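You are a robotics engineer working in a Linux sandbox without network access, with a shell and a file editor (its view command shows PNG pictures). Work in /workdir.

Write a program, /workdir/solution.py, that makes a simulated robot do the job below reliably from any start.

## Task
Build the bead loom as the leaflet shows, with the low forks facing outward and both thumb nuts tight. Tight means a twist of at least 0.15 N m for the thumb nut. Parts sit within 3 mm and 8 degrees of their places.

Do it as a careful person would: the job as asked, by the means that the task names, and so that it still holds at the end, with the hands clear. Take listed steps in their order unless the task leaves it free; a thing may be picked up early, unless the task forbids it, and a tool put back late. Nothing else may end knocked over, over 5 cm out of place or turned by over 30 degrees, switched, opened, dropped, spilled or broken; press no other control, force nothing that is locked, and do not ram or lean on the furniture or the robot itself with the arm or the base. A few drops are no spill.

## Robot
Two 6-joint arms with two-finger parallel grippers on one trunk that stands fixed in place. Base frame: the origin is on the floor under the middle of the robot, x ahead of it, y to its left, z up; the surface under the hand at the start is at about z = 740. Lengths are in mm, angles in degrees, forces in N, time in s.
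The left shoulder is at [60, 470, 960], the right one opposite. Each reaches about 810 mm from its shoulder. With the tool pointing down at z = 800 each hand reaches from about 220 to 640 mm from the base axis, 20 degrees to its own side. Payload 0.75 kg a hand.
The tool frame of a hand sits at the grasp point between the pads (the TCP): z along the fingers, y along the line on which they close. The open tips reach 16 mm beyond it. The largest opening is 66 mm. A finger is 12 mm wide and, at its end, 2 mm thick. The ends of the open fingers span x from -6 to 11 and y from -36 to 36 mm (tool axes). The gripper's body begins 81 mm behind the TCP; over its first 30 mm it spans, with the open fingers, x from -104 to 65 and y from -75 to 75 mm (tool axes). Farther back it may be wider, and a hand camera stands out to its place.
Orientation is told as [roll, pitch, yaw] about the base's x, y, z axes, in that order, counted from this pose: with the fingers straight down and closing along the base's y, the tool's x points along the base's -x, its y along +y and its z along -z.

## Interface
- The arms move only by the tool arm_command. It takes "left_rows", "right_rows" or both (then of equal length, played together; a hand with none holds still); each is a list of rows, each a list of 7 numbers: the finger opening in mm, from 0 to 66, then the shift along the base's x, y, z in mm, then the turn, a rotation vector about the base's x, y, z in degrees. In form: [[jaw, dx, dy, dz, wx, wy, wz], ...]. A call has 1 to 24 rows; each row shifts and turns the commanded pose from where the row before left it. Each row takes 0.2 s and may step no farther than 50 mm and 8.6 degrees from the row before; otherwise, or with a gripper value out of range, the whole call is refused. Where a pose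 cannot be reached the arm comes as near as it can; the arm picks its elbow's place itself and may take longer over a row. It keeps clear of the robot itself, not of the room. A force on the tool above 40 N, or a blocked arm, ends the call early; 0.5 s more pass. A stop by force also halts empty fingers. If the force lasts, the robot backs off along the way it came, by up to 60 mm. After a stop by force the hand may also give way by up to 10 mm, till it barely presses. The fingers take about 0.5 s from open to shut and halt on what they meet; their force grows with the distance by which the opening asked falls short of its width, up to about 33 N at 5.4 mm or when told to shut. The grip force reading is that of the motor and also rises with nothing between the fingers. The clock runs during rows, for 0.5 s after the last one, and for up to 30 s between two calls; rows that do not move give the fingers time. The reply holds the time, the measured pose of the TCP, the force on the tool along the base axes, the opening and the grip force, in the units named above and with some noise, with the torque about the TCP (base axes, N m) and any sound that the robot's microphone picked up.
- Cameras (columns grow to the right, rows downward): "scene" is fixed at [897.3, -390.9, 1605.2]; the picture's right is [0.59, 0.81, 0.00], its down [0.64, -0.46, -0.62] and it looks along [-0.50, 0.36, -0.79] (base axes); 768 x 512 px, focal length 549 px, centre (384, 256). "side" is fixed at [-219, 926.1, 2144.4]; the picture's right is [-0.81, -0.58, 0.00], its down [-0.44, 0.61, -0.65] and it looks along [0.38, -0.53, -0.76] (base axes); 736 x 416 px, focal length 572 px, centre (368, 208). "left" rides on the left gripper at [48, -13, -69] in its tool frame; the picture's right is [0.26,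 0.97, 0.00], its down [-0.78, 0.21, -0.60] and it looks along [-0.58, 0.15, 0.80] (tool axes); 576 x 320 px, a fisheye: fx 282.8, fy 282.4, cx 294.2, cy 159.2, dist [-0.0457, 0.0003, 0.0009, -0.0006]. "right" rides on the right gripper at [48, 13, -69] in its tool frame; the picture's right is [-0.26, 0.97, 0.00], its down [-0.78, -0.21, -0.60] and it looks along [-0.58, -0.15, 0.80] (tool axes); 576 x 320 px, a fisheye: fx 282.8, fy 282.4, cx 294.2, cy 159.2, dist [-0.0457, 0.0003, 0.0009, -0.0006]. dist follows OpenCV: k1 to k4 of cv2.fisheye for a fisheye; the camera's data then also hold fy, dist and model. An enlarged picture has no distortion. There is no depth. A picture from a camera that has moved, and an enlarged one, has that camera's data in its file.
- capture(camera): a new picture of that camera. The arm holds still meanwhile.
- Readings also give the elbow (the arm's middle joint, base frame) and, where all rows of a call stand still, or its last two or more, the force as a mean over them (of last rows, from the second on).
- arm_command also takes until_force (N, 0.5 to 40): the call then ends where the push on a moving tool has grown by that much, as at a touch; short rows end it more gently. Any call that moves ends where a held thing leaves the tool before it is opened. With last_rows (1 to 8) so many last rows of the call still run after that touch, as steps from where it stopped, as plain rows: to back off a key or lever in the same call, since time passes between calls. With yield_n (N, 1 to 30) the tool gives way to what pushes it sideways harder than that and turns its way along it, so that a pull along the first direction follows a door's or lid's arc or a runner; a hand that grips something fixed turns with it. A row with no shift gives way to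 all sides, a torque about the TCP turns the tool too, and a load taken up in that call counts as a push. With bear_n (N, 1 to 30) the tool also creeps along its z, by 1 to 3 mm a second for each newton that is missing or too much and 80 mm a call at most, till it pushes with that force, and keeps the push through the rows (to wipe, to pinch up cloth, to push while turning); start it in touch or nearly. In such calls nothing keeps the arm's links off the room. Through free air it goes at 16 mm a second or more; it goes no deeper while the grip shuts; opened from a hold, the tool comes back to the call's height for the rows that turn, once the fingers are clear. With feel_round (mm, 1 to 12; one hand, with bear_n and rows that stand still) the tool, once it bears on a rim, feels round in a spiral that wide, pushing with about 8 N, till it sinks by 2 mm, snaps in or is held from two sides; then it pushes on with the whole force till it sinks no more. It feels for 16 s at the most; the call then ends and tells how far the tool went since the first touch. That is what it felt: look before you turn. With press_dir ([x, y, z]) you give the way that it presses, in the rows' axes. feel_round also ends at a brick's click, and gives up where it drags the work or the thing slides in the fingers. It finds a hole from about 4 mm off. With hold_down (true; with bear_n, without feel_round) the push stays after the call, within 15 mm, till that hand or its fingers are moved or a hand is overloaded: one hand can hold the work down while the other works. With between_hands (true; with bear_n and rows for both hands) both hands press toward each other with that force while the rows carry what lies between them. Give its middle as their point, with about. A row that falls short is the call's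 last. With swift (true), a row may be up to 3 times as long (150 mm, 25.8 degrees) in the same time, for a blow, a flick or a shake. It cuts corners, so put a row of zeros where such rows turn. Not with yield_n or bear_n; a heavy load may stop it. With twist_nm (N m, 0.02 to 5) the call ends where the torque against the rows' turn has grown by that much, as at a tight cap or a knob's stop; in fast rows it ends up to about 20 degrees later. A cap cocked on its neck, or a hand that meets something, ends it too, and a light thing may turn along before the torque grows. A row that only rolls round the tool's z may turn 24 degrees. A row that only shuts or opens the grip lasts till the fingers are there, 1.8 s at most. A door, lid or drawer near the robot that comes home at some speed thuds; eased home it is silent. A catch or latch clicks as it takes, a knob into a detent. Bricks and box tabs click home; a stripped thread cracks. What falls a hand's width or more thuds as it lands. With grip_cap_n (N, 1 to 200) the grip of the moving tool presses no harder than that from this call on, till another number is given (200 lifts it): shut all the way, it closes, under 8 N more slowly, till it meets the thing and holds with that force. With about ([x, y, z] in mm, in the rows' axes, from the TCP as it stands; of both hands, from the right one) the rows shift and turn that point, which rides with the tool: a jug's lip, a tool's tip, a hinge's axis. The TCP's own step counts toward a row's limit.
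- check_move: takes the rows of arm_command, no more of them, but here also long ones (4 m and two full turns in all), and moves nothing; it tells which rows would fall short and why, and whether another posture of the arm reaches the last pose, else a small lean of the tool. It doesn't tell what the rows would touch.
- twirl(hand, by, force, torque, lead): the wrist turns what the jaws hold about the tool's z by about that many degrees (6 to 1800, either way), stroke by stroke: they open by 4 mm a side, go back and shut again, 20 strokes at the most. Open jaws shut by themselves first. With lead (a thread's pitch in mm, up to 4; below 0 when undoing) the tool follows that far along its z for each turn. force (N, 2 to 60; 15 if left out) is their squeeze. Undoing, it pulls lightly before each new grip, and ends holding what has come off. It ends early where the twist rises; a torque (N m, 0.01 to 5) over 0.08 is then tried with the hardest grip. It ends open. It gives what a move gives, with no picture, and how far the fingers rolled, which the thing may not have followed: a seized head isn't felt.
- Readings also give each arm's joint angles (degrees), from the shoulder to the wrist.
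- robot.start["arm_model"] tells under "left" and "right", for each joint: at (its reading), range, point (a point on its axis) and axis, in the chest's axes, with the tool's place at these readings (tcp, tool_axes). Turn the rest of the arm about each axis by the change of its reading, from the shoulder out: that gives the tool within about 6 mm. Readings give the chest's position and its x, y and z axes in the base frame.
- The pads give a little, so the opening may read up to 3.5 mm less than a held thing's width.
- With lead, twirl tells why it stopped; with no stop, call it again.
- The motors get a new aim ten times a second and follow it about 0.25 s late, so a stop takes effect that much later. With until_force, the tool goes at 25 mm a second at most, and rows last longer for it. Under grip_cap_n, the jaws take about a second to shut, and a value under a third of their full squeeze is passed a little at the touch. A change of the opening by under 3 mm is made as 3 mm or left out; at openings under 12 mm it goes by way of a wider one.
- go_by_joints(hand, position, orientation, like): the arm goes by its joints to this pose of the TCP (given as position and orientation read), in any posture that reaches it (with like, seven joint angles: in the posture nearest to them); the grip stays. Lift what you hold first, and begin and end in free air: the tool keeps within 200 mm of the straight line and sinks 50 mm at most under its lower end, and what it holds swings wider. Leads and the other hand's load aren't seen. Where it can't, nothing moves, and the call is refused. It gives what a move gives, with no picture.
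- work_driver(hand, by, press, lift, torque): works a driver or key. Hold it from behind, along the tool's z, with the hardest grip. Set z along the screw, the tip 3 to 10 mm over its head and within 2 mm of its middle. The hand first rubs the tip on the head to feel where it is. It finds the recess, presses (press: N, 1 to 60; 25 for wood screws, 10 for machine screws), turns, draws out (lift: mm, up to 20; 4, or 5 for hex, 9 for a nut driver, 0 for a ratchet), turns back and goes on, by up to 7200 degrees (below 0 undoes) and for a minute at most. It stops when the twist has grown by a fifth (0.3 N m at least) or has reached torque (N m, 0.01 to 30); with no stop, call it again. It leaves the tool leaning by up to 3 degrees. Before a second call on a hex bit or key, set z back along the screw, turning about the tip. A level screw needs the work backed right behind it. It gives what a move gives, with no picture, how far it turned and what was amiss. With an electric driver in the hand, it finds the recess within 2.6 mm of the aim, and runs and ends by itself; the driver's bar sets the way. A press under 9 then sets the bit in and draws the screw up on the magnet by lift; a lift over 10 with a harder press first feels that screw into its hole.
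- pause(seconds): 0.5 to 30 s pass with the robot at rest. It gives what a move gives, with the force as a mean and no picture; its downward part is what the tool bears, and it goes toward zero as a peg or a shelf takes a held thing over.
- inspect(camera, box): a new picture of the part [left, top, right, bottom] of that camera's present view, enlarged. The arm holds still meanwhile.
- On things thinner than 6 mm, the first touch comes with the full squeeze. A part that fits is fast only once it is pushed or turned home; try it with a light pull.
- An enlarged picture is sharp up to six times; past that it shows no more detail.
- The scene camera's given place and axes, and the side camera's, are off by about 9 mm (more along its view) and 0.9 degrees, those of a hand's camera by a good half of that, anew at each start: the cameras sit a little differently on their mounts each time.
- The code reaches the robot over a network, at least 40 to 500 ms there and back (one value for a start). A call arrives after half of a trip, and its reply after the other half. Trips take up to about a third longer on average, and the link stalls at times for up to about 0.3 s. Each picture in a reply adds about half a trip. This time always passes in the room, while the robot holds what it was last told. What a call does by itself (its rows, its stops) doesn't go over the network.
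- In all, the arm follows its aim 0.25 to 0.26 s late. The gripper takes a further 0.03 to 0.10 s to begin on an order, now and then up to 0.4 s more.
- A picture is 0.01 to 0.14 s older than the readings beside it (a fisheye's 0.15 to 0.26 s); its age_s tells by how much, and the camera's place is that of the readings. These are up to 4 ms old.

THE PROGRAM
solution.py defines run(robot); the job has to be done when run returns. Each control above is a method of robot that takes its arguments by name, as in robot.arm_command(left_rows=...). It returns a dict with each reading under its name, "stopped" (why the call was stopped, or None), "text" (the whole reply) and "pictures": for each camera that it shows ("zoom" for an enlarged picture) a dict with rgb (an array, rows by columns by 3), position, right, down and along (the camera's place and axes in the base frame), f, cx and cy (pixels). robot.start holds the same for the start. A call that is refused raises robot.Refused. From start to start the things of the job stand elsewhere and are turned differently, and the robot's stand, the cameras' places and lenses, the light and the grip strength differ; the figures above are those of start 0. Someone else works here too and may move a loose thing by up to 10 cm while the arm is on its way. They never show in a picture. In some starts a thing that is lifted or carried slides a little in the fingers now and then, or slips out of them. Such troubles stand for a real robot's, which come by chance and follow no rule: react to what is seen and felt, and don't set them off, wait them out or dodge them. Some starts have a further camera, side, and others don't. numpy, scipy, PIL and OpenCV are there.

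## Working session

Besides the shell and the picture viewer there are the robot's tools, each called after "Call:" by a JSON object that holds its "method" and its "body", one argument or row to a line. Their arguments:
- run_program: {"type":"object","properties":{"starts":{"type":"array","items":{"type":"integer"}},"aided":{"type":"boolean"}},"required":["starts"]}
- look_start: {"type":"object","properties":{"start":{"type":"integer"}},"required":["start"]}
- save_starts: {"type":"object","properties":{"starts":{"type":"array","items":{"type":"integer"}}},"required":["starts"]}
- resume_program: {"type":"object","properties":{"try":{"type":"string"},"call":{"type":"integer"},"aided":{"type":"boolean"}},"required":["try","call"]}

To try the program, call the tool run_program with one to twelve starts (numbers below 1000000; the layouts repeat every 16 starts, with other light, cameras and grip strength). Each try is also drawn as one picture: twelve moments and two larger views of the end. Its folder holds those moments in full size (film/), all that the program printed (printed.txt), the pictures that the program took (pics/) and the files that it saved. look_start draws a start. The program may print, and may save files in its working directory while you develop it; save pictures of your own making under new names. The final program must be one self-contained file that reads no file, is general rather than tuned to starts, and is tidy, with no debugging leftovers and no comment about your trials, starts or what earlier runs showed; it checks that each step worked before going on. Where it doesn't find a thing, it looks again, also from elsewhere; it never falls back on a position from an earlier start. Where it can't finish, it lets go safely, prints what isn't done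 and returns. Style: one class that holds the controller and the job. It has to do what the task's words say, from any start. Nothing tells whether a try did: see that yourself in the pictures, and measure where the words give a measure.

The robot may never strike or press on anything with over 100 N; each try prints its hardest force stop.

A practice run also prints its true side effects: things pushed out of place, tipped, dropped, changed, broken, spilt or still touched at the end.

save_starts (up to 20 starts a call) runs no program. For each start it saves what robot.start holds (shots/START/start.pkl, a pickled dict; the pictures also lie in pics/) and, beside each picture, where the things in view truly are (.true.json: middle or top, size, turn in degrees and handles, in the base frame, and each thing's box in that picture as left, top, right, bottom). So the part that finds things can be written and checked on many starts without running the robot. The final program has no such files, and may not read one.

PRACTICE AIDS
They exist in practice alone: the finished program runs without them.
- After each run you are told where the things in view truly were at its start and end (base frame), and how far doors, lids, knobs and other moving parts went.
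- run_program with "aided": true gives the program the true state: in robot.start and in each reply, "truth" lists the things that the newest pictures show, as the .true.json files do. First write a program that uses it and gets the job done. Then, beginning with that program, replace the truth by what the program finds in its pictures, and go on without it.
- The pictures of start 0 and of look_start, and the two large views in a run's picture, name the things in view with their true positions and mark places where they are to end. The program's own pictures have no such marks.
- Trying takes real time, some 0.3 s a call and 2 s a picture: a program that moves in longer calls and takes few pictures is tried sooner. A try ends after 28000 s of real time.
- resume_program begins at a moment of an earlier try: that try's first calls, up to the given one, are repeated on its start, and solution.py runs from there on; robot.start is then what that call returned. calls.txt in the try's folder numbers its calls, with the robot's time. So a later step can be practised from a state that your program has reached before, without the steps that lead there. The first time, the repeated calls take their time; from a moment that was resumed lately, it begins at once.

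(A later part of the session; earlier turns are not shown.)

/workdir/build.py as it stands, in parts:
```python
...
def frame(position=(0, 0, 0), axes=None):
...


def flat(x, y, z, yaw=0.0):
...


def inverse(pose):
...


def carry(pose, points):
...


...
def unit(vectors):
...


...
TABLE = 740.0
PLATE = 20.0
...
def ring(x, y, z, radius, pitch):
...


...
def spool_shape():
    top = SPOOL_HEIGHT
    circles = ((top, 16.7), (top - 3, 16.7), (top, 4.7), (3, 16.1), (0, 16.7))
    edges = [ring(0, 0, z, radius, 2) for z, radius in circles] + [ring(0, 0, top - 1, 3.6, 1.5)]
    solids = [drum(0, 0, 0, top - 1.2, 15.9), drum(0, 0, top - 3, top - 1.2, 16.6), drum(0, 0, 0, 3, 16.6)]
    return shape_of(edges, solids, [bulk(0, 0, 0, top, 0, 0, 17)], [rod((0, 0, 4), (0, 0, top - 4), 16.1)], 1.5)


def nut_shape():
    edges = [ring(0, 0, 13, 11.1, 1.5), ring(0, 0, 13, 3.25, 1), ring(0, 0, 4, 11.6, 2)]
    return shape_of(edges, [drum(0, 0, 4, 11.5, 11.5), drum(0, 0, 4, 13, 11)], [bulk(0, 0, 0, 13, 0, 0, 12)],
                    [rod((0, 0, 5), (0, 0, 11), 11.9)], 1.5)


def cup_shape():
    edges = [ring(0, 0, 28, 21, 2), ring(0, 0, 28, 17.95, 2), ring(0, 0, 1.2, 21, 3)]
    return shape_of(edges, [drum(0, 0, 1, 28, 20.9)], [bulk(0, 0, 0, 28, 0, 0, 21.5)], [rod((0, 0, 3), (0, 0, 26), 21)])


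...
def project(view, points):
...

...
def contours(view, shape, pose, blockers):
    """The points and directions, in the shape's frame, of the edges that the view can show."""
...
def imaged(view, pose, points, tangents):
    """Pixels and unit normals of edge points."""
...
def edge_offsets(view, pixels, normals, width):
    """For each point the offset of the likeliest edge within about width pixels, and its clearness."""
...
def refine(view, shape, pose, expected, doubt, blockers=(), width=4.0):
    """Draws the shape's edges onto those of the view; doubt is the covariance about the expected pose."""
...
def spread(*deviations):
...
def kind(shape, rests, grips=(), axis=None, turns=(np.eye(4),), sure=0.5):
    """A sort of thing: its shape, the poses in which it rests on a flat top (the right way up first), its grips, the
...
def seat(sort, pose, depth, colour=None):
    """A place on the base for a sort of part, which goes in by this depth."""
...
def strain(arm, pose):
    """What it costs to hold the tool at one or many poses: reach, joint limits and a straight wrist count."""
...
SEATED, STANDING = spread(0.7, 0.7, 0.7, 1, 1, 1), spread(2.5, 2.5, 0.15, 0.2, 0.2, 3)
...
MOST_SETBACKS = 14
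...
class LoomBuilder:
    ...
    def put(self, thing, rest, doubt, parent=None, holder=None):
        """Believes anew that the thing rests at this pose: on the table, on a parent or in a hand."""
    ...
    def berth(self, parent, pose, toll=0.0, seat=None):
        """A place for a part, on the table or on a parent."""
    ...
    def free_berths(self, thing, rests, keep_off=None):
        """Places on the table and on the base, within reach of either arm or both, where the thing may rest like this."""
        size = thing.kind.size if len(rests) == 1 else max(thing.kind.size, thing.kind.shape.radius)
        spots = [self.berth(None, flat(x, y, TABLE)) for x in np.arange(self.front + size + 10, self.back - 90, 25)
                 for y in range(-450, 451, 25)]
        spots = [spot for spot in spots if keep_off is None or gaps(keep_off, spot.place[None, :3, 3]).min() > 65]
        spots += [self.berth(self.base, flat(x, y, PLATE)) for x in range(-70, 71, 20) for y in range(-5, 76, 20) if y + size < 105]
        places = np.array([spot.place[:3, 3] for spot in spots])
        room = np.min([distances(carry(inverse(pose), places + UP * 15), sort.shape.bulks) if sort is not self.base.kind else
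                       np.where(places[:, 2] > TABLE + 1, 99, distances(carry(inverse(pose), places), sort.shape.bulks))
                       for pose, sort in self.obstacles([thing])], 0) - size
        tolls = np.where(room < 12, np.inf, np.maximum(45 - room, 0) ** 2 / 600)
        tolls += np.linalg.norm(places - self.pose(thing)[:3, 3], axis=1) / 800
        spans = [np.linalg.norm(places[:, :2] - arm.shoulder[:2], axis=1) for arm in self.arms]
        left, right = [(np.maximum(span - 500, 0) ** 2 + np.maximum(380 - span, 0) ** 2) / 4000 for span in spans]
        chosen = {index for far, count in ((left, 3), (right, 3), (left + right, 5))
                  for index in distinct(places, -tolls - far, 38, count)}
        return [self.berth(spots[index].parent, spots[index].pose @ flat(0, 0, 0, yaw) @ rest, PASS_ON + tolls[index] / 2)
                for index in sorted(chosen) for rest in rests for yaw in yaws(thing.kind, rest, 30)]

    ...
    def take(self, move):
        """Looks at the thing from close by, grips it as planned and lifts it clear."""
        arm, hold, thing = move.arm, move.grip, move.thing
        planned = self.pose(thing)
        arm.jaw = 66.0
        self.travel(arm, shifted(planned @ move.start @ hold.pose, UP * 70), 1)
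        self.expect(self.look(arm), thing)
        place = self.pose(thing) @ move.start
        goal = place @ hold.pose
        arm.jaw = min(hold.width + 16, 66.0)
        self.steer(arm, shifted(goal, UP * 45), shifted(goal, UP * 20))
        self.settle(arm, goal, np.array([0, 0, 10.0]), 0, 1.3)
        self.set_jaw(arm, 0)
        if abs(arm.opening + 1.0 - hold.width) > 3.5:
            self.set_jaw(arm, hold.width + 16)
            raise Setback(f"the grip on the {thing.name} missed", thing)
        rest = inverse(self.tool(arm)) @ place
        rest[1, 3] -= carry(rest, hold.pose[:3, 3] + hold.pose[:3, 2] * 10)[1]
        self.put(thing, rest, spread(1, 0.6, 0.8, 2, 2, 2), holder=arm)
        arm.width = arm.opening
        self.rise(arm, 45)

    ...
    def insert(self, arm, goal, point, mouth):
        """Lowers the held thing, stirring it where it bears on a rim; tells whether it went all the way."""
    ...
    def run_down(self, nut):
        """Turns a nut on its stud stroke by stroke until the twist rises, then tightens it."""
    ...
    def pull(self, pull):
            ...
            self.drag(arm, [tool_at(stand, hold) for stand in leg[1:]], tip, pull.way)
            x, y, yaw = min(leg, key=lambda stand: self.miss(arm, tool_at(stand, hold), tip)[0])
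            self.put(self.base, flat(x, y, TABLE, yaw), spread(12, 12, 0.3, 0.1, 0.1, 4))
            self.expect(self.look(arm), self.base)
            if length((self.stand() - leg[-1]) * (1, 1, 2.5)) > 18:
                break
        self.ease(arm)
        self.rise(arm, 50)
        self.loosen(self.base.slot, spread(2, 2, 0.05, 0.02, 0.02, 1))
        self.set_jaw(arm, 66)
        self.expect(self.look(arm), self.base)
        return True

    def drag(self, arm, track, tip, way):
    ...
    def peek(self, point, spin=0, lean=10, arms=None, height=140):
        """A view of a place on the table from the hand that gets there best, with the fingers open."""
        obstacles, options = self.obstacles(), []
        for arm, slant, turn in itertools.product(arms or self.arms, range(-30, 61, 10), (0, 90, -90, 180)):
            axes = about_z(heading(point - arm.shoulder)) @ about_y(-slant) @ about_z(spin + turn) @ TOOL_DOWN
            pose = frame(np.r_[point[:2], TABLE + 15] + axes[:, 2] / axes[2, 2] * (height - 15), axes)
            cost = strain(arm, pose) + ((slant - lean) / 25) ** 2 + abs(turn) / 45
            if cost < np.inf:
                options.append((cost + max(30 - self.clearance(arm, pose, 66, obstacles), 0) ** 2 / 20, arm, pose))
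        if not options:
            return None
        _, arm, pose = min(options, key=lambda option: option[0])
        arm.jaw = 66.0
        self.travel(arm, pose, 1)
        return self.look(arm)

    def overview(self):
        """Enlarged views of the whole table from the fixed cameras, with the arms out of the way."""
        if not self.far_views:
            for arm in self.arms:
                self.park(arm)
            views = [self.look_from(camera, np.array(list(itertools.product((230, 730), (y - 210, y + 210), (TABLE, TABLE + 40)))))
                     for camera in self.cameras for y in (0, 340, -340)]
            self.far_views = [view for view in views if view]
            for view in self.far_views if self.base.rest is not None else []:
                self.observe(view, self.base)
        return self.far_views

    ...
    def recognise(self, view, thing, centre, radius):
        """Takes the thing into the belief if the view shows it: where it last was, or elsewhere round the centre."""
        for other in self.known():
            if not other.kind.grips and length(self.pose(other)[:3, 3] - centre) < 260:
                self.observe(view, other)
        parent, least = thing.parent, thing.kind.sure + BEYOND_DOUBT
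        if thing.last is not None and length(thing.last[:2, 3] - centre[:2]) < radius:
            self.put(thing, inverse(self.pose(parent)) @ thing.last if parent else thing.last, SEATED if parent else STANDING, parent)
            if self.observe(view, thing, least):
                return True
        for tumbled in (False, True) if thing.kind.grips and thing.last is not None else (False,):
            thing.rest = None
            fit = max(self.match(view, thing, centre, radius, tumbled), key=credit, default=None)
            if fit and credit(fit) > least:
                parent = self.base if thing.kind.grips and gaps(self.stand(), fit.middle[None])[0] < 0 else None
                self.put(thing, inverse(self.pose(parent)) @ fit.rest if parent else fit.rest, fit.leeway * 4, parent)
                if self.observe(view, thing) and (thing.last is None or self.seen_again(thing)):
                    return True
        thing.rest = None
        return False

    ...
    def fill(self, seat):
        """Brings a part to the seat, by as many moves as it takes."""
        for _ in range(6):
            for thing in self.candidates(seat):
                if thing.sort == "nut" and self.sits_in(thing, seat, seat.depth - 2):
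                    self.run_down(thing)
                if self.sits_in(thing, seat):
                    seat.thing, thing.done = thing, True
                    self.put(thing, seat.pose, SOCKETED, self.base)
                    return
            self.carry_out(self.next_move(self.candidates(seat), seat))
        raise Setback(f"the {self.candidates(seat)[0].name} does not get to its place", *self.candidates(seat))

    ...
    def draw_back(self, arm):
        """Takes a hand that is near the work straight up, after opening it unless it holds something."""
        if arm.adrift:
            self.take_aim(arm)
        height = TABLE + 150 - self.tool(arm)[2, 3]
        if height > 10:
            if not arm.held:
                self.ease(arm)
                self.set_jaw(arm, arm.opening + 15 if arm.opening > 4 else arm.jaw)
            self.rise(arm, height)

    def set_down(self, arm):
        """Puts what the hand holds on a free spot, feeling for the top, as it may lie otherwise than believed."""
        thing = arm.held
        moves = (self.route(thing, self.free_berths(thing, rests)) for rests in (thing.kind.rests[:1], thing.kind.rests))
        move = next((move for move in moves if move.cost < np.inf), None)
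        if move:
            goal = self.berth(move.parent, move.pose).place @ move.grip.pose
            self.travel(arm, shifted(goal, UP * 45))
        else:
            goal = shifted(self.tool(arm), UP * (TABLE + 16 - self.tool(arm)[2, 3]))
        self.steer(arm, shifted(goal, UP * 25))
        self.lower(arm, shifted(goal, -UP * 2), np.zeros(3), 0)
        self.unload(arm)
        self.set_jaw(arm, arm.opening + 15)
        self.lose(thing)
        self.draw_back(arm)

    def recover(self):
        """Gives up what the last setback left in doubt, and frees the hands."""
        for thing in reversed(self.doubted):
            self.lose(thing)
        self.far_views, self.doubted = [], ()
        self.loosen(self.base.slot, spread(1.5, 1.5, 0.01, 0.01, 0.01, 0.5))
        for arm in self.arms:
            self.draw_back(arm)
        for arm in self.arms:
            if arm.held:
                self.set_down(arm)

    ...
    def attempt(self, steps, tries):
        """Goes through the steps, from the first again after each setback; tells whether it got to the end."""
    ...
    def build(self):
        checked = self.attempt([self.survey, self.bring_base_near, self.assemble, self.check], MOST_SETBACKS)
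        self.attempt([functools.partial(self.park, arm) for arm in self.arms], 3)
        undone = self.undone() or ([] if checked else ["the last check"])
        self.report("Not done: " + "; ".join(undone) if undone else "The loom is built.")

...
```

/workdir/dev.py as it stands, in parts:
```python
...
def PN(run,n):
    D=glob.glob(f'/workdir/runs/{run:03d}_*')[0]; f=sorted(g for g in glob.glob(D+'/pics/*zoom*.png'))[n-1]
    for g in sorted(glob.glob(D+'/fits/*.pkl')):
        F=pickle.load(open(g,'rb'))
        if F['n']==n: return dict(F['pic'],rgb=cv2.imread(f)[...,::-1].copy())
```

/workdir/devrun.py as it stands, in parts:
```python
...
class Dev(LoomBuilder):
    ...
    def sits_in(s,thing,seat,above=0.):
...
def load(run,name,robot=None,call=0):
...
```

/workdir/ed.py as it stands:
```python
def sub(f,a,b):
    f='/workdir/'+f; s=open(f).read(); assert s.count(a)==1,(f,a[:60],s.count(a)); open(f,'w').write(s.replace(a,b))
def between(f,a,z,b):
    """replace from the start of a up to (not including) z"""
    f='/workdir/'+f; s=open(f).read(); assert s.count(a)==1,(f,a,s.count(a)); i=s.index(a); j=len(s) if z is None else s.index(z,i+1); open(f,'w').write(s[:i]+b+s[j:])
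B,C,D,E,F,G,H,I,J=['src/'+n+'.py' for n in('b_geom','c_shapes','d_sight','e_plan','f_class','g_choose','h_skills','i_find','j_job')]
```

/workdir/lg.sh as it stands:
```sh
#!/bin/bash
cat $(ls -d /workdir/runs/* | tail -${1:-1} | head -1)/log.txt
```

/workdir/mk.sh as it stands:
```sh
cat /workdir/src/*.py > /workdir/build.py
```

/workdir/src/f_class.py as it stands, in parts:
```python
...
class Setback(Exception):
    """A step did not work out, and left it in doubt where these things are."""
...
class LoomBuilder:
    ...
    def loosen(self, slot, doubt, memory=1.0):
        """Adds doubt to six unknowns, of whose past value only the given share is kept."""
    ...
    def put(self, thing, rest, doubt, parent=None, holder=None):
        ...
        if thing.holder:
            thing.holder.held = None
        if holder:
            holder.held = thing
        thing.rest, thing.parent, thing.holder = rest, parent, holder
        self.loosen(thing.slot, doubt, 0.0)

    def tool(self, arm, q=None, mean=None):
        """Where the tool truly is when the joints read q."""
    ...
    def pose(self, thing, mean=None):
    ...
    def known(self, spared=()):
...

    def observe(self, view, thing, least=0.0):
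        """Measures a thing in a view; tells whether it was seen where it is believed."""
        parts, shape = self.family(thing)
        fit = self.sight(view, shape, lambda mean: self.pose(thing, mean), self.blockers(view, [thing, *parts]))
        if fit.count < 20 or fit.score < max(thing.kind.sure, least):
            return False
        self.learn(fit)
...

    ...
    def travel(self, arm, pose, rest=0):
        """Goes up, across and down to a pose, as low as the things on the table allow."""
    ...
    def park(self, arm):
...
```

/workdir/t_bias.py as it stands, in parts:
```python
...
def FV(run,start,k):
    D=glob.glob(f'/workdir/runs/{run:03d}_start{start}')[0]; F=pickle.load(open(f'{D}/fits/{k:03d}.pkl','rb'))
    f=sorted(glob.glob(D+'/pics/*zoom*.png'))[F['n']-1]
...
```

View /workdir/v/bias.png

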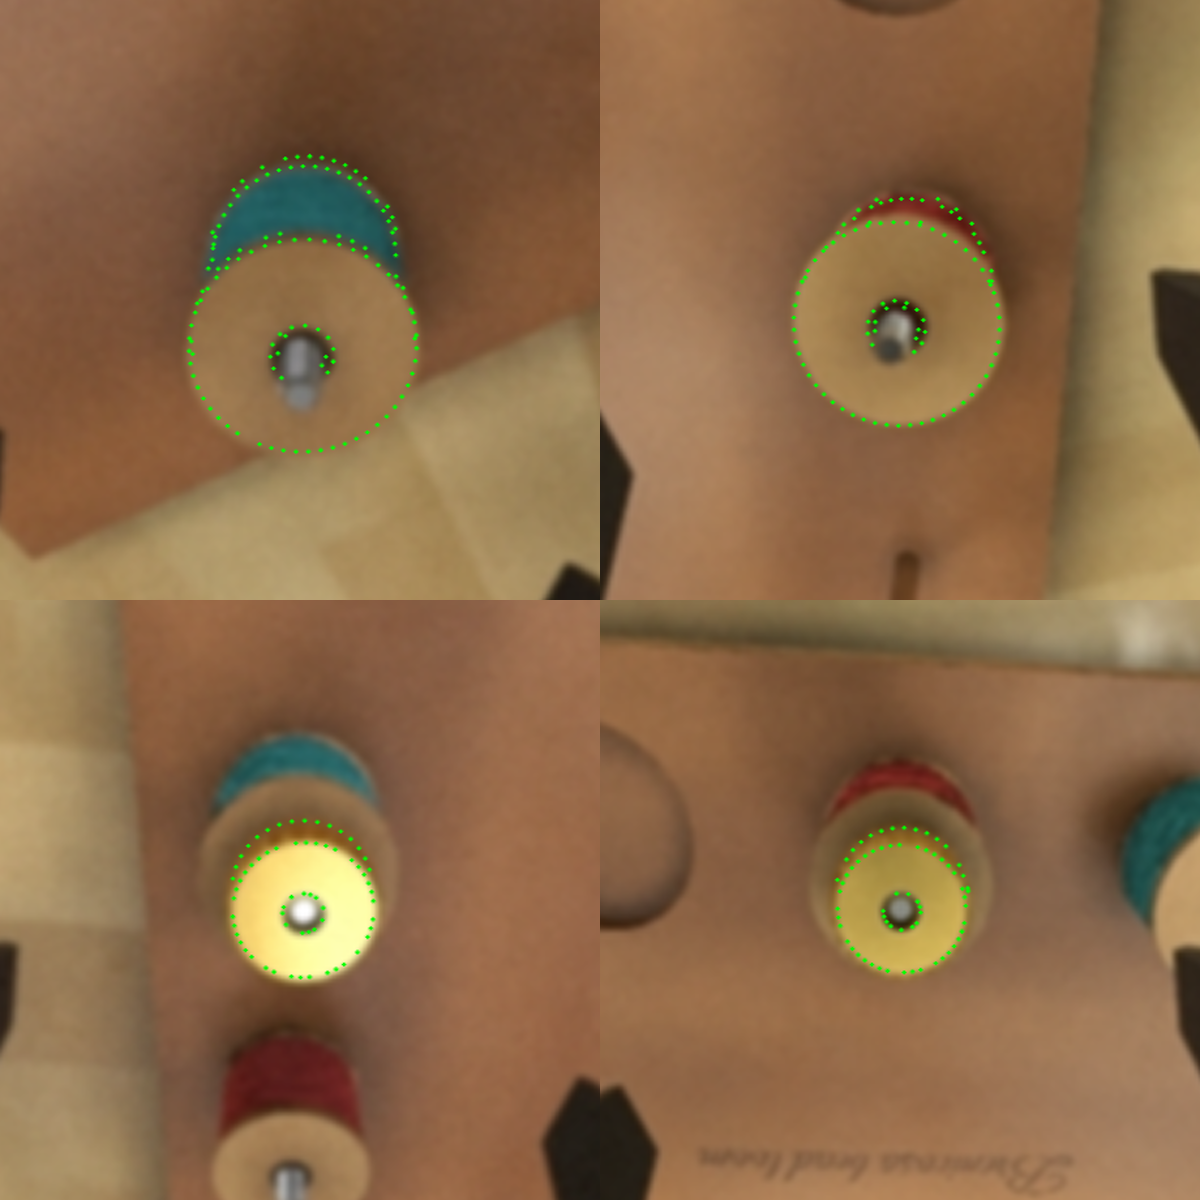

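```bash
cd /workdir && cat > t_bias2.py <<'E'
from t_bias import *
import collections
res=collections.defaultdict(list)
for st in (16,17):
    D=f'runs/040_start{st}'; B=None
    for k in range(1,len(glob.glob(D+'/fits/*.pkl'))+1):
        F=pickle.load(open(f'{D}/fits/{k:03d}.pkl','rb'))
        if F['label']=='base' and F['score']>.7: B=(F['n'],F['fit'])
        sort='spool' if F['label'].endswith('spool') else 'nut' if F['label'].endswith('nut') else 'cup' if F['label'].endswith('cup') else None
        if not sort or F['score']<.6 or not B or B[0]!=F['n'] or F['pose'][2,3]>1100: continue
        loc=inverse(B[1])@F['fit']; zs={'spool':[0,20],'nut':[0,20,56],'cup':[0,20,13]}[sort]; z=min(zs,key=lambda z:abs(z-loc[2,3]))
        if abs(z-loc[2,3])>3.3 or (z==56 and k not in(108,91,126)): continue
        F,v=FV(40,st,k); E=B[1]@flat(*loc[:2,3],z); E=frame(E[:3,3]+(F['fit'][:3,3]-F['pose'][:3,3])*0,E[:3,:3])
        f=refine(v,F['shape'],E,E,spread(3,3,.01,.01,.01,.01),F['bl'])
        p,t=contours(v,F['shape'],f.pose,F['bl']); px,n=imaged(v,f.pose,p,t); o,m=edge_offsets(v,px,n,1.5)
        rad=unit(p*(1,1,0)); d=((project(v,carry(f.pose,p+.1*rad))-px)*n).sum(1)/.1
        r=np.linalg.norm(p[:,:2],axis=1).round(1); out=[]
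        for key in sorted(set(zip(p[:,2].round(1),r))):
            s=(p[:,2].round(1)==key[0])&(r==key[1])&(m>.3)&(abs(d)>.5)
            if s.sum()>5: res[sort,key].append(np.median(o[s]/d[s]))
for k,v in sorted(res.items()): print(k[0],np.array(k[1]),np.round(np.median(v),2),np.array(v))
E
python3 t_bias2.py
```

```text
cup [28. 18.] 0.12 [0.12]
cup [28. 21.] 0.45 [0.45]
nut [ 4.  11.6] -0.11 [-0.31 -0.13 -0.13  0.13 -0.06 -0.08]
nut [13.   3.2] -0.2 [-0.46  0.03  0.04 -0.53 -0.43  0.03]
nut [13.  11.1] 0.36 [0.18 0.51 0.25 0.33 0.44 0.39]
spool [ 0.  16.7] -0.69 [-0.69 -1.53 -1.31 -0.82 -0.44 -0.34  0.03 -0.9   0.12 -1.07 -0.67]
spool [ 3.  16.1] -0.06 [-0.02 -0.09 -0.07  0.06 -0.08 -0.22 -0.32 -0.08  0.01  0.11 -0.05  0.15]
spool [32.8 16.7] 0.07 [ 0.35 -0.42  0.01  0.31 -0.13  0.15  0.01 -0.27  0.39  0.07  0.38]
spool [34.8  3.6] -0.02 [-0.14  0.14  0.11 -0.02 -0.05]
spool [35.8  4.7] -0.92 [-0.92 -1.06 -1.   -0.06 -0.77 -0.96  0.05 -1.03 -0.31 -0.93 -1.18 -0.14]
spool [35.8 16.7] 0.51 [0.43 0.56 0.4  0.53 0.29 0.46 0.52 0.29 0.53 0.5  0.53 0.58]
```

```bash
cd /workdir && cat > /tmp/e.py <<'E'
from ed import *
sub(C,"circles = ((top, 16.7), (top - 3, 16.7), (top, 4.7), (3, 16.1), (0, 16.7))","circles = ((top, 17.1), (top - 3, 16.8), (3, 16.1), (0, 16.7))")
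sub(C,"[ring(0, 0, top - 1, 3.6, 1.5)]","[ring(0, 0, top - 1, 3.7, 1)]")
sub(C,"ring(0, 0, 13, 11.1, 1.5), ring(0, 0, 13, 3.25, 1)","ring(0, 0, 13, 11.4, 1.5), ring(0, 0, 13, 3.1, 1)")
sub(C,"ring(0, 0, 28, 21, 2), ring(0, 0, 28, 17.95, 2)","ring(0, 0, 28, 21.2, 2), ring(0, 0, 28, 18, 2)")
sub(F,'''    def observe(self, view, thing, least=0.0):
        """Measures a thing in a view; tells whether it was seen where it is believed."""
''','''    def observe(self, view, thing, least=0.0, strict=False):
        """Measures a thing in a view; tells whether it was seen where it is believed. If strict, it may not be plainly absent."""
''')
sub(F,'''        if fit.count < 20 or fit.score < max(thing.kind.sure, least):
''','''        if strict and fit.count > 100 and fit.score < 0.7 * thing.kind.sure:
            raise Setback(f"the {thing.name} has moved", thing)
        if fit.count < 20 or fit.score < max(thing.kind.sure, least):
''')
sub(I,'''< 260:
                self.observe(view, other)''','''< 260:
                self.observe(view, other, strict=True)''')
sub(I,'''            for view in self.far_views if self.base.rest is not None else []:
                self.observe(view, self.base)
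''','''            for view in self.far_views if self.base.rest is not None else []:
                self.observe(view, self.base, strict=True)
''')
sub(I,'''        arm.jaw = 66.0
        self.travel(arm, pose, 1)''','''        arm.jaw = arm.jaw if arm.held else 66.0
        self.travel(arm, pose, 1)''')
sub(I,"that gets there best, with the fingers open.","that gets there best.")
sub(I,"cost = strain(arm, pose) + ((slant - lean) / 25) ** 2 + abs(turn) / 45","cost = strain(arm, pose) + ((slant - lean) / 25) ** 2 + abs(turn) / 45 + 4 * bool(arm.held)")
sub(G,'''        spots += [self.berth(self.base, flat(x, y, PLATE)) for x in range(-70, 71, 20) for y in range(-5, 76, 20) if y + size < 105]
''','''        spots += [self.berth(self.base, flat(x, y, PLATE)) for x in range(-70, 71, 20) for y in range(-5, 76, 20)
                  if y + size < 105 and self.base.rest is not None]
''')
sub(J,'''                if thing.sort == "nut" and self.sits_in(thing, seat, seat.depth - 2):
                    self.run_down(thing)
                if self.sits_in(thing, seat):
''','''                threaded = thing.sort == "nut" and self.sits_in(thing, seat, seat.depth - 2)
                if threaded:
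                    self.run_down(thing)
                    if not self.sits_in(thing, seat, 1.5):
                        raise Setback("the thumb nut is tight above its spool", thing)
                if threaded or self.sits_in(thing, seat):
''')
sub(J,"height = TABLE + 150 - self.tool(arm)[2, 3]","height = TABLE + (190 if arm.held else 150) - self.tool(arm)[2, 3]")
sub(J,'''            self.draw_back(arm)
        for arm in self.arms:
            if arm.held:
                self.set_down(arm)
''','''            self.draw_back(arm)

    def empty_hands(self):
        for arm in self.arms:
            if arm.held:
                self.set_down(arm)

    def retire(self):
        self.empty_hands()
        for arm in self.arms:
            self.park(arm)
''')
sub(J,'''        checked = self.attempt([self.survey, self.bring_base_near, self.assemble, self.check], MOST_SETBACKS)
        self.attempt([functools.partial(self.park, arm) for arm in self.arms], 3)
''','''        steps = [self.survey, self.empty_hands, self.survey, self.bring_base_near, self.assemble, self.check]
        checked = self.attempt(steps, MOST_SETBACKS)
        self.attempt([self.retire], 3)
''')
sub(J,'"""Gives up what the last setback left in doubt, and frees the hands."""','"""Gives up what the last setback left in doubt, and takes the hands away from the work."""')
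sub(H,'''        self.loosen(self.base.slot, spread(2, 2, 0.05, 0.02, 0.02, 1))
''','''        self.loosen(self.base.slot, spread(2, 2, 0.05, 0.02, 0.02, 1))
        for thing in self.known():
            if thing.parent is self.base and not thing.done:
                self.loosen(thing.slot, STANDING * 4)
''')
E
python3 - <<'E'
import sys; sys.path.insert(0,'/workdir'); exec(open('/tmp/e.py').read())
E
sh mk.sh; python3 -c "import solution" && echo ok; ./lg.sh 2 | sed -n '/^\[154\]/,/^\[167\]/p' | cut -c1-160; ./lg.sh 2 | sed -n '/^\[57\] MOVE/,/^\[88\]/p' | cut -c1-160
```

```text
ok
[154]   fit54 pic33 base score 0.78 n 224 sur 0.6 [ 0.   0.8 -0.2  0.   0.   0. ]
[154]   pulled [360.3 114.2  90.4]
[154] MOVE teal spool [287. 182. 760.] left lean -9 w 33 cost 0.4 to seat [-68. -62.  20.]
[157]   fit55 pic34 base score 0.87 n 225 sur 2.7 [ 0.2 -0.8 -1.1 -0.1  0.1  0.1]
[157]   fit56 pic34 teal spool score 0.20 n 122 sur 1.8 [-0.  -0.5  0.3 -0.  -0.  -0. ]
[157] REPORT Setback: the teal spool is not seen where it should be.
[164]   fit57 pic35 base score 0.83 n 236 sur 0.5 [ 0.5 -0.   0.3  0.  -0.   0. ]
[164]   fit58 pic35 teal spool score 0.76 n 105 sur 7.7 [ 4.  -3.3  2.4  0.4  0.3  0.1]
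[164] RECOG teal spool True [287. 181. 778.] 130
[164] MOVE teal spool [291. 178. 762.] left lean -9 w 33 cost 0.4 to seat [-68. -62.  20.]
[167]   fit59 pic36 base score 0.86 n 241 sur 1.1 [-0.7 -0.1  0.  -0.1  0.  -0.1]
[57] MOVE teal spool [376. 279. 740.] left lean 0 w 33 cost 3.2 to base [70. 75. 20.]
[61]   fit39 pic21 teal spool score 0.68 n 112 sur 2.2 [ 0.4  0.   1.3 -0.1 -0.5 -1. ]
[66]   settle 0 [0.6  0.62] rot [-0.1  0.4 -0.2] 4 calls
[72]   fit40 pic22 base score 0.85 n 190 sur 1.9 [ 0.8  0.2 -0.7 -0.   0.1  0.1]
[72]   fit41 pic22 teal spool(held) score 0.70 n 147 sur 0.5 [-0.4  0.6  0.1 -0.1 -0.   0. ]
[74]   fit42 pic23 base score 0.87 n 175 sur 1.9 [-0.4  0.  -0.5 -0.1 -0.  -0.1]
[74]   fit43 pic23 teal spool(held) score 0.73 n 150 sur 0.8 [-0.3  0.1  0.2 -0.   0.3  0. ]
[78]   settle 2.0 [1.32 2.7 ] rot [-0.2  0.1  1.1] 3 calls
[82]   lower [1.99 2.  ] F [-1.3  1.5  9.8] 4 calls
[88]   fit44 pic24 base score 0.86 n 233 sur 1.2 [-0.2  0.1  0.4  0.   0.1 -0. ]
```

```bash
cd /workdir && for n in 1 2; do ./lg.sh $n | grep " fit" | awk '{for(i=1;i<=NF;i++) if($i=="sur" && $(i+1)>3.2) print}' | cut -c1-140; echo; done; for n in 1 2; do ./lg.sh $n | grep " fit" | python3 -c "
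import sys,re,collections,numpy as np
d=collections.defaultdict(list)
for l in sys.stdin:
    m=re.search(r'pic\d+ (.*) score ([\d.]+) n (\d+)',l)
    if int(m[3])>=20: d[m[1]].append(float(m[2]))
for k,v in d.items(): print(k,len(v),np.percentile(v,[0,10,50,90]).round(2))
"; done
```

```text
[203]   fit64 pic37 teal spool score 0.84 n 110 sur 3.4 [-0.  -0.1  2.2  0.8 -1.6  0. ]
[430]   fit108 pic60 thumb nut score 0.88 n 81 sur 3.3 [ 1.   0.1 -0.5  0.   0.7  0.1]

[164]   fit58 pic35 teal spool score 0.76 n 105 sur 7.7 [ 4.  -3.3  2.4  0.4  0.3  0.1]
[167]   fit60 pic36 teal spool score 0.70 n 118 sur 4.4 [ 1.1 -1.2 -0.3 -1.3 -0.2 -0. ]
[205]   fit66 pic39 teal spool score 0.78 n 118 sur 3.3 [ 0.3 -0.1  2.  -0.5 -1.8  0. ]
[223]   fit70 pic42 base score 0.87 n 195 sur 4.7 [-0.8 -0.4 -1.3 -0.1  0.1 -0.1]
[292]   fit85 pic50 base score 0.86 n 186 sur 4.2 [-0.6  0.8 -1.3 -0.2  0.1  0. ]
[458]   fit112 pic63 thumb nut score 0.24 n 73 sur 3.5 [11.1 -1.5  0.4 -0.   0.1 -0.5]
[476]   fit116 pic66 base score 0.26 n 186 sur 5.4 [ 2.1  4.3  1.2  0.4 -0.   2.1]

 6 [0.91 0.91 0.92 0.96]
base 102 [0.61 0.68 0.84 0.89]
parts block 6 [0.69 0.7  0.72 0.8 ]
bar cradle 8 [0.61 0.65 0.67 0.75]
teal spool 6 [0.68 0.68 0.72 0.8 ]
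red spool 4 [0.68 0.7  0.76 0.82]
thumb nut 30 [0.75 0.78 0.89 0.91]
bead cup 4 [0.86 0.87 0.88 0.92]
red spool(held) 2 [0.7  0.7  0.7  0.71]
teal spool(held) 4 [0.7  0.7  0.74 0.76]
thumb nut(held) 6 [0.66 0.66 0.78 0.79]
bead cup(held) 2 [0.74 0.74 0.74 0.75]
upright 16 [0.51 0.57 0.68 0.75]
upright(held) 10 [0.64 0.66 0.75 0.78]
warp roller 6 [0.6  0.63 0.69 0.74]
warp roller(held) 4 [0.69 0.7  0.75 0.77]
spring bar 6 [0.53 0.54 0.59 0.63]
spring bar(held) 4 [0.54 0.55 0.56 0.6 ]
 6 [0.85 0.88 0.92 0.93]
base 61 [0.2  0.81 0.85 0.91]
parts block 3 [0.68 0.68 0.7  0.72]
bar cradle 4 [0.65 0.66 0.68 0.71]
teal spool 7 [0.2  0.47 0.7  0.77]
red spool 5 [0.72 0.72 0.77 0.8 ]
thumb nut 19 [0.24 0.72 0.8  0.89]
bead cup 1 [0.88 0.88 0.88 0.88]
teal spool(held) 4 [0.7  0.71 0.76 0.78]
red spool(held) 4 [0.71 0.72 0.74 0.75]
thumb nut(held) 2 [0.68 0.69 0.71 0.73]
```

```bash
cd /workdir && cat > /tmp/e.py <<'E'
from ed import *
sub(F,"thing.rest, thing.parent, thing.holder = rest, parent, holder","thing.rest, thing.leeway, thing.parent, thing.holder = rest, doubt, parent, holder")
sub(I,"self.put(thing, inverse(self.pose(parent)) @ thing.last if parent else thing.last, SEATED if parent else STANDING, parent)",
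 "leeway = thing.leeway if parent else STANDING\n            self.put(thing, inverse(self.pose(parent)) @ thing.last if parent else thing.last, leeway, parent)")
E
python3 - <<'E'
import sys; sys.path.insert(0,'/workdir'); exec(open('/tmp/e.py').read())
E
sh mk.sh; python3 -c "import solution" && echo ok
cat > ls.sh <<'E'
#!/bin/bash
# short summary of a run: ls.sh run [start]
for d in /workdir/runs/$(printf %03d $1)_start${2:-*}; do echo "== $(basename $d) calls $(tail -1 $d/log.txt | cut -d' ' -f1) moves $(grep -c MOVE $d/log.txt) pulls $(grep -c 'PULL' $d/log.txt) stirs $(grep -c STIR $d/log.txt)"; grep -h "REPORT\|Error\|sits.*False\|!!" $d/log.txt | grep -v "torque grew" | cut -c1-170; grep -h tighten $d/log.txt | python3 -c "
import sys,numpy as np
print('   twists',[round(float(np.sort(a[0])[-3:].mean()-np.mean(a[1])),2) for l in sys.stdin for a in [eval(l.split('tighten')[1])]])"; done
E
chmod +x ls.sh
```

```text
ok
```

Call:
{"method": "run_program", "body": {
  "starts": [18,19,20,21,22,23]
}}

```text
start 18: the program ran to its end; ended at 1404 s after 978 calls; force stops 0; side effects: none; picture: runs/041_start18/film.png
truly, at the start (base frame, mm): loom base middle [483.0, -105.0, 773.0], turned 44.0 degrees; loom upright middle [528.0, 244.0, 790.0], turned -83.0 degrees; loom upright middle [457.0, 236.0, 790.0], turned -83.0 degrees; loom upright middle [540.0, 149.0, 790.0], turned -83.0 degrees; loom upright middle [468.0, 140.0, 790.0], turned -83.0 degrees; warp roller middle [573.0, -349.0, 761.0], turned -90.0 degrees; spring bar middle [573.0, -400.0, 759.0], turned -90.0 degrees; warp roller middle [573.0, -449.0, 761.0], turned -90.0 degrees; spring bar middle [573.0, -500.0, 759.0], turned -90.0 degrees; teal thread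 spool middle [667.0, 148.0, 758.0], turned -88.0 degrees; red thread spool middle [424.0, -327.0, 758.0], turned -112.0 degrees; bead cup middle [420.0, -487.0, 754.0], turned 89.0 degrees; thumb nut middle [616.0, 293.0, 746.0], turned 67.0 degrees; thumb nut middle [436.0, -382.0, 746.0], turned 129.0 degrees; parts block middle [498.0, 196.0, 749.0], turned -83.0 degrees
truly, at the end (base frame, mm): loom base middle [388.0, -118.0, 773.0], turned 83.0 degrees; loom upright middle [325.0, 18.0, 792.0], turned 83.0 degrees; loom upright middle [424.0, 5.0, 792.0], turned 83.0 degrees; loom upright middle [292.0, -232.0, 792.0], turned -97.0 degrees; loom upright middle [391.0, -245.0, 792.0], turned -97.0 degrees; warp roller middle [341.0, -251.0, 791.0], turned -98.0 degrees; spring bar middle [345.0, -222.0, 827.0], turned -98.0 degrees; warp roller middle [378.0, 24.0, 791.0], turned -97.0 degrees; spring bar middle [374.0, -6.0, 827.0], turned -97.0 degrees; teal thread spool middle [441.0, -193.0, 778.0], turned -97.0 degrees; red thread spool middle [449.0, -128.0, 778.0], turned -104.0 degrees; bead cup middle [456.0, -60.0, 767.0], turned -159.0 degrees; thumb nut middle [440.0, -193.0, 802.0], turned 111.0 degrees; thumb nut middle [449.0, -128.0, 802.0], turned -114.0 degrees; bar cradle middle [573.0, -425.0, 751.0], turned -90.0 degrees; parts block middle [497.0, 197.0, 749.0], turned -83.0 degrees
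The loom is built.

start 19: the program ran to its end; ended at 1464 s after 923 calls; force stops 0; side effects: none; picture: runs/041_start19/film.png
truly, at the start (base frame, mm): loom base middle [378.0, -14.0, 773.0], turned 94.0 degrees; loom upright middle [585.0, 336.0, 790.0], turned -64.0 degrees; loom upright middle [521.0, 304.0, 790.0], turned -64.0 degrees; loom upright middle [628.0, 250.0, 790.0], turned -64.0 degrees; loom upright middle [563.0, 218.0, 790.0], turned -64.0 degrees; warp roller middle [495.0, -248.0, 761.0], turned -82.0 degrees; spring bar middle [502.0, -297.0, 759.0], turned -82.0 degrees; warp roller middle [509.0, -347.0, 761.0], turned -82.0 degrees; spring bar middle [517.0, -396.0, 759.0], turned -82.0 degrees; teal thread spool middle [302.0, 219.0, 758.0], turned 23.0 degrees; red thread spool middle [591.0, -140.0, 758.0], turned -12.0 degrees; bead cup middle [326.0, -371.0, 754.0], turned -147.0 degrees; thumb nut middle [396.0, 224.0, 746.0], turned -76.0 degrees; thumb nut middle [383.0, -302.0, 746.0], turned 106.0 degrees; parts block middle [572.0, 281.0, 749.0], turned -64.0 degrees; bar cradle middle [506.0, -323.0, 751.0], turned -82.0 degrees
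truly, at the end (base frame, mm): loom base middle [355.0, -45.0, 773.0], turned 93.0 degrees; loom upright middle [369.0, 82.0, 792.0], turned 93.0 degrees; loom upright middle [381.0, -170.0, 792.0], turned -88.0 degrees; loom upright middle [269.0, 77.0, 792.0], turned 93.0 degrees; loom upright middle [281.0, -175.0, 792.0], turned -87.0 degrees; warp roller middle [332.0, -185.0, 791.0], turned -87.0 degrees; spring bar middle [331.0, -156.0, 827.0], turned -87.0 degrees; warp roller middle [318.0, 92.0, 791.0], turned 93.0 degrees; spring bar middle [322.0, 63.0, 827.0], turned -87.0 degrees; teal thread spool middle [420.0, -110.0, 778.0], turned -3.0 degrees; red thread spool middle [417.0, -44.0, 778.0], turned 21.0 degrees; bead cup middle [412.0, 24.0, 767.0], turned 98.0 degrees; thumb nut middle [420.0, -110.0, 802.0], turned -23.0 degrees; thumb nut middle [417.0, -44.0, 802.0], turned -129.0 degrees; bar cradle middle [506.0, -322.0, 751.0], turned -82.0 degrees; parts block middle [570.0, 281.0, 749.0], turned -64.0 degrees
Setback: the grip on the thumb nut missed.
The loom is built.

start 20: the program ran to its end; ended at 1553 s after 813 calls; force stops 1, the hardest at 40 N; side effects: none; picture: runs/041_start20/film.png
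truly, at the start (base frame, mm): loom base middle [479.0, 24.0, 773.0], turned -92.0 degrees; loom upright middle [636.0, 372.0, 790.0], turned -72.0 degrees; loom upright middle [567.0, 350.0, 790.0], turned -72.0 degrees; loom upright middle [666.0, 281.0, 790.0], turned -72.0 degrees; loom upright middle [597.0, 259.0, 790.0], turned -72.0 degrees; warp roller middle [589.0, -222.0, 761.0], turned -62.0 degrees; spring bar middle [612.0, -266.0, 759.0], turned -62.0 degrees; warp roller middle [635.0, -310.0, 761.0], turned -62.0 degrees; spring bar middle [658.0, -355.0, 759.0], turned -62.0 degrees; teal thread spool middle [624.0, 138.0, 758.0], turned -174.0 degrees; red thread spool middle [464.0, -243.0, 758.0], turned 161.0 degrees; bead cup middle [452.0, -487.0, 754.0], turned -180.0 degrees; thumb nut middle [426.0, 374.0, 746.0], turned -79.0 degrees; thumb nut middle [403.0, -189.0, 746.0], turned 91.0 degrees; parts block middle [615.0, 319.0, 749.0], turned -72.0 degrees
truly, at the end (base frame, mm): loom base middle [417.0, -36.0, 773.0], turned -82.0 degrees; loom upright middle [636.0, 372.0, 790.0], turned -72.0 degrees; loom upright middle [567.0, 350.0, 790.0], turned -72.0 degrees; loom upright middle [666.0, 281.0, 790.0], turned -72.0 degrees; loom upright middle [597.0, 259.0, 790.0], turned -72.0 degrees; warp roller middle [597.0, -234.0, 761.0], turned -61.0 degrees; spring bar middle [621.0, -278.0, 759.0], turned -61.0 degrees; warp roller middle [646.0, -322.0, 761.0], turned -61.0 degrees; spring bar middle [670.0, -366.0, 759.0], turned -61.0 degrees; teal thread spool middle [346.0, 23.0, 778.0], turned 122.0 degrees; red thread spool middle [356.0, -43.0, 778.0], turned -175.0 degrees; bead cup middle [452.0, -487.0, 754.0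], turned -180.0 degrees; thumb nut middle [346.0, 22.0, 802.0], turned -42.0 degrees; thumb nut middle [404.0, -216.0, 746.0], turned 114.0 degrees; parts block middle [615.0, 319.0, 749.0], turned -72.0 degrees; white earring box middle [472.0, -818.0, 753.0], turned -94.0 degrees
Setback: the arm was stopped.
Setback: the thumb nut is not seen where it should be.
Setback: the thumb nut is not seen where it should be.
Setback: no grip brings the thumb nut to its place.
Setback: the grip on the thumb nut missed.
Setback: no grip brings the thumb nut to its place.
Setback: the thumb nut is not seen where it should be.
Setback: no grip brings the thumb nut to its place.
Setback: no grip brings the thumb nut to its place.
Setback: the bar cradle has moved.
Setback: no grip brings the thumb nut to its place.
Setback: no grip brings the thumb nut to its place.
Setback: no grip brings the thumb nut to its place.
Setback: the thumb nut is not seen where it should be.
Not done: nut not in its place; cup not in its place; upright not in its place; upright not in its place; upright not in its place; upright not in its place; roller not in its place; roller not in its place; bar not in its place; bar not in its place

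start 21: the program ran to its end; ended at 1559 s after 1014 calls; force stops 1, the hardest at 49 N; side effects: none; picture: runs/041_start21/film.png
truly, at the start (base frame, mm): loom base middle [514.0, -53.0, 773.0], turned -104.0 degrees; loom upright middle [647.0, 315.0, 790.0], turned -92.0 degrees; loom upright middle [576.0, 318.0, 790.0], turned -92.0 degrees; loom upright middle [643.0, 219.0, 790.0], turned -92.0 degrees; loom upright middle [571.0, 223.0, 790.0], turned -92.0 degrees; warp roller middle [564.0, -296.0, 761.0], turned -96.0 degrees; spring bar middle [558.0, -346.0, 759.0], turned -96.0 degrees; warp roller middle [553.0, -396.0, 761.0], turned -96.0 degrees; spring bar middle [547.0, -446.0, 759.0], turned -96.0 degrees; teal thread spool middle [307.0, 24.0, 758.0], turned 90.0 degrees; red thread spool middle [305.0, -122.0, 758.0], turned -143.0 degrees; bead cup middle [373.0, -320.0, 754.0], turned -97.0 degrees; thumb nut middle [295.0, 299.0, 746.0], turned -31.0 degrees; thumb nut middle [303.0, -343.0, 746.0], turned 24.0 degrees
truly, at the end (base frame, mm): loom base middle [404.0, -80.0, 773.0], turned -73.0 degrees; loom upright middle [422.0, -206.0, 792.0], turned -73.0 degrees; loom upright middle [443.0, 64.0, 792.0], turned 107.0 degrees; loom upright middle [348.0, 35.0, 792.0], turned 107.0 degrees; loom upright middle [518.0, -177.0, 792.0], turned -73.0 degrees; warp roller middle [475.0, -203.0, 791.0], turned -73.0 degrees; spring bar middle [466.0, -175.0, 827.0], turned -73.0 degrees; warp roller middle [393.0, 62.0, 791.0], turned 107.0 degrees; spring bar middle [402.0, 34.0, 827.0], turned -73.0 degrees; teal thread spool middle [324.0, -33.0, 778.0], turned 96.0 degrees; red thread spool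 middle [344.0, -97.0, 778.0], turned -170.0 degrees; bead cup middle [366.0, -161.0, 767.0], turned -63.0 degrees; thumb nut middle [344.0, -97.0, 802.0], turned 29.0 degrees; thumb nut middle [325.0, -34.0, 802.0], turned 171.0 degrees; bar cradle middle [555.0, -372.0, 751.0], turned -96.0 degrees
Setback: the arm was stopped.
Setback: the teal spool is not seen where it should be.
The loom is built.

start 22: the program ran to its end; ended at 558 s after 429 calls; force stops 10, the hardest at 47 N; side effects: none; picture: runs/041_start22/film.png
truly, at the start (base frame, mm): loom base middle [469.0, -35.0, 773.0], turned 18.0 degrees; loom upright middle [634.0, 320.0, 790.0], turned -83.0 degrees; loom upright middle [563.0, 311.0, 790.0], turned -83.0 degrees; loom upright middle [647.0, 225.0, 790.0], turned -83.0 degrees; loom upright middle [575.0, 216.0, 790.0], turned -83.0 degrees; warp roller middle [519.0, -255.0, 761.0], turned -86.0 degrees; spring bar middle [523.0, -305.0, 759.0], turned -86.0 degrees; warp roller middle [526.0, -355.0, 761.0], turned -86.0 degrees; spring bar middle [529.0, -405.0, 759.0], turned -86.0 degrees; teal thread spool middle [317.0, 198.0, 758.0], turned -17.0 degrees; red thread spool middle [315.0, -235.0, 758.0], turned -3.0 degrees; bead cup middle [400.0, -279.0, 754.0], turned 169.0 degrees; thumb nut middle [381.0, 278.0, 746.0], turned 122.0 degrees; thumb nut middle [393.0, -462.0, 746.0], turned 55.0 degrees; bar cradle middle [524.0, -331.0, 751.0], turned -86.0 degrees; parts block middle [604.0, 272.0, 749.0], turned -83.0 degrees
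truly, at the end (base frame, mm): loom base middle [364.0, -50.0, 773.0], turned 67.0 degrees; loom upright middle [634.0, 320.0, 790.0], turned -83.0 degrees; loom upright middle [563.0, 311.0, 790.0], turned -83.0 degrees; loom upright middle [647.0, 225.0, 790.0], turned -83.0 degrees; loom upright middle [575.0, 216.0, 790.0], turned -83.0 degrees; warp roller middle [519.0, -255.0, 761.0], turned -86.0 degrees; spring bar middle [523.0, -305.0, 759.0], turned -86.0 degrees; warp roller middle [526.0, -355.0, 761.0], turned -86.0 degrees; spring bar middle [529.0, -405.0, 759.0], turned -86.0 degrees; teal thread spool middle [317.0, 198.0, 758.0], turned -17.0 degrees; red thread spool middle [315.0, -235.0, 758.0], turned -3.0 degrees; bead cup middle [400.0, -279.0, 754.0], turned 169.0 degrees; thumb nut middle [381.0, 278.0, 746.0], turned 122.0 degrees; thumb nut middle [393.0, -462.0, 746.0], turned 55.0 degrees; bar cradle middle [524.0, -331.0, 751.0], turned -86.0 degrees; white earring box middle [422.0, -818.0, 753.0], turned -94.0 degrees
Setback: the arm was stopped.
Setback: the arm was stopped.
Setback: the arm was stopped.
Setback: the base is not seen where it should be.
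Setback: the arm was stopped.
Setback: the arm was stopped.
Setback: the arm was stopped.
Setback: the arm was stopped.
Setback: the arm was stopped.
Setback: the arm was stopped.
Setback: the arm was stopped.
Setback: the arm was stopped.
Setback: the arm was stopped.
Setback: the arm was stopped.
Not done: teal spool not in its place; red spool not in its place; nut not in its place; nut not in its place; cup not in its place; upright not in its place; upright not in its place; upright not in its place; upright not in its place; roller not in its place; roller not in its place; bar not in its place; bar not in its place

start 23: the program ran to its end; ended at 1690 s after 1088 calls; force stops 0; side effects: none; picture: runs/041_start23/film.png
truly, at the start (base frame, mm): loom base middle [561.0, -33.0, 773.0], turned -98.0 degrees; loom upright middle [594.0, 304.0, 790.0], turned -83.0 degrees; loom upright middle [522.0, 296.0, 790.0], turned -83.0 degrees; loom upright middle [605.0, 209.0, 790.0], turned -83.0 degrees; loom upright middle [534.0, 200.0, 790.0], turned -83.0 degrees; warp roller middle [585.0, -282.0, 761.0], turned -77.0 degrees; spring bar middle [597.0, -331.0, 759.0], turned -77.0 degrees; warp roller middle [608.0, -379.0, 761.0], turned -77.0 degrees; spring bar middle [620.0, -428.0, 759.0], turned -77.0 degrees; teal thread spool middle [674.0, 333.0, 758.0], turned 118.0 degrees; red thread spool middle [395.0, -80.0, 758.0], turned 54.0 degrees; bead cup middle [346.0, -368.0, 754.0], turned -105.0 degrees; thumb nut middle [348.0, 177.0, 746.0], turned 60.0 degrees; thumb nut middle [564.0, -515.0, 746.0], turned 177.0 degrees
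truly, at the end (base frame, mm): loom base middle [385.0, -65.0, 773.0], turned -88.0 degrees; loom upright middle [370.0, -191.0, 792.0], turned -88.0 degrees; loom upright middle [460.0, 64.0, 792.0], turned 92.0 degrees; loom upright middle [360.0, 60.0, 792.0], turned 92.0 degrees; loom upright middle [470.0, -188.0, 792.0], turned -88.0 degrees; warp roller middle [419.0, -202.0, 791.0], turned -88.0 degrees; spring bar middle [413.0, 45.0, 827.0], turned -88.0 degrees; warp roller middle [411.0, 76.0, 791.0], turned -88.0 degrees; spring bar middle [421.0, -173.0, 827.0], turned -88.0 degrees; teal thread spool middle [321.0, 1.0, 778.0], turned 37.0 degrees; red thread spool middle [323.0, -66.0, 778.0], turned 59.0 degrees; bead cup middle [328.0, -133.0, 767.0], turned -73.0 degrees; thumb nut middle [320.0, 1.0, 802.0], turned 159.0 degrees; thumb nut middle [323.0, -65.0, 802.0], turned -9.0 degrees; bar cradle middle [603.0, -356.0, 751.0], turned -77.0 degrees; parts block middle [565.0, 256.0, 749.0], turned -84.0 degrees
Setback: the grip on the thumb nut missed.
Setback: the thumb nut has left the fingers.
The loom is built.
```

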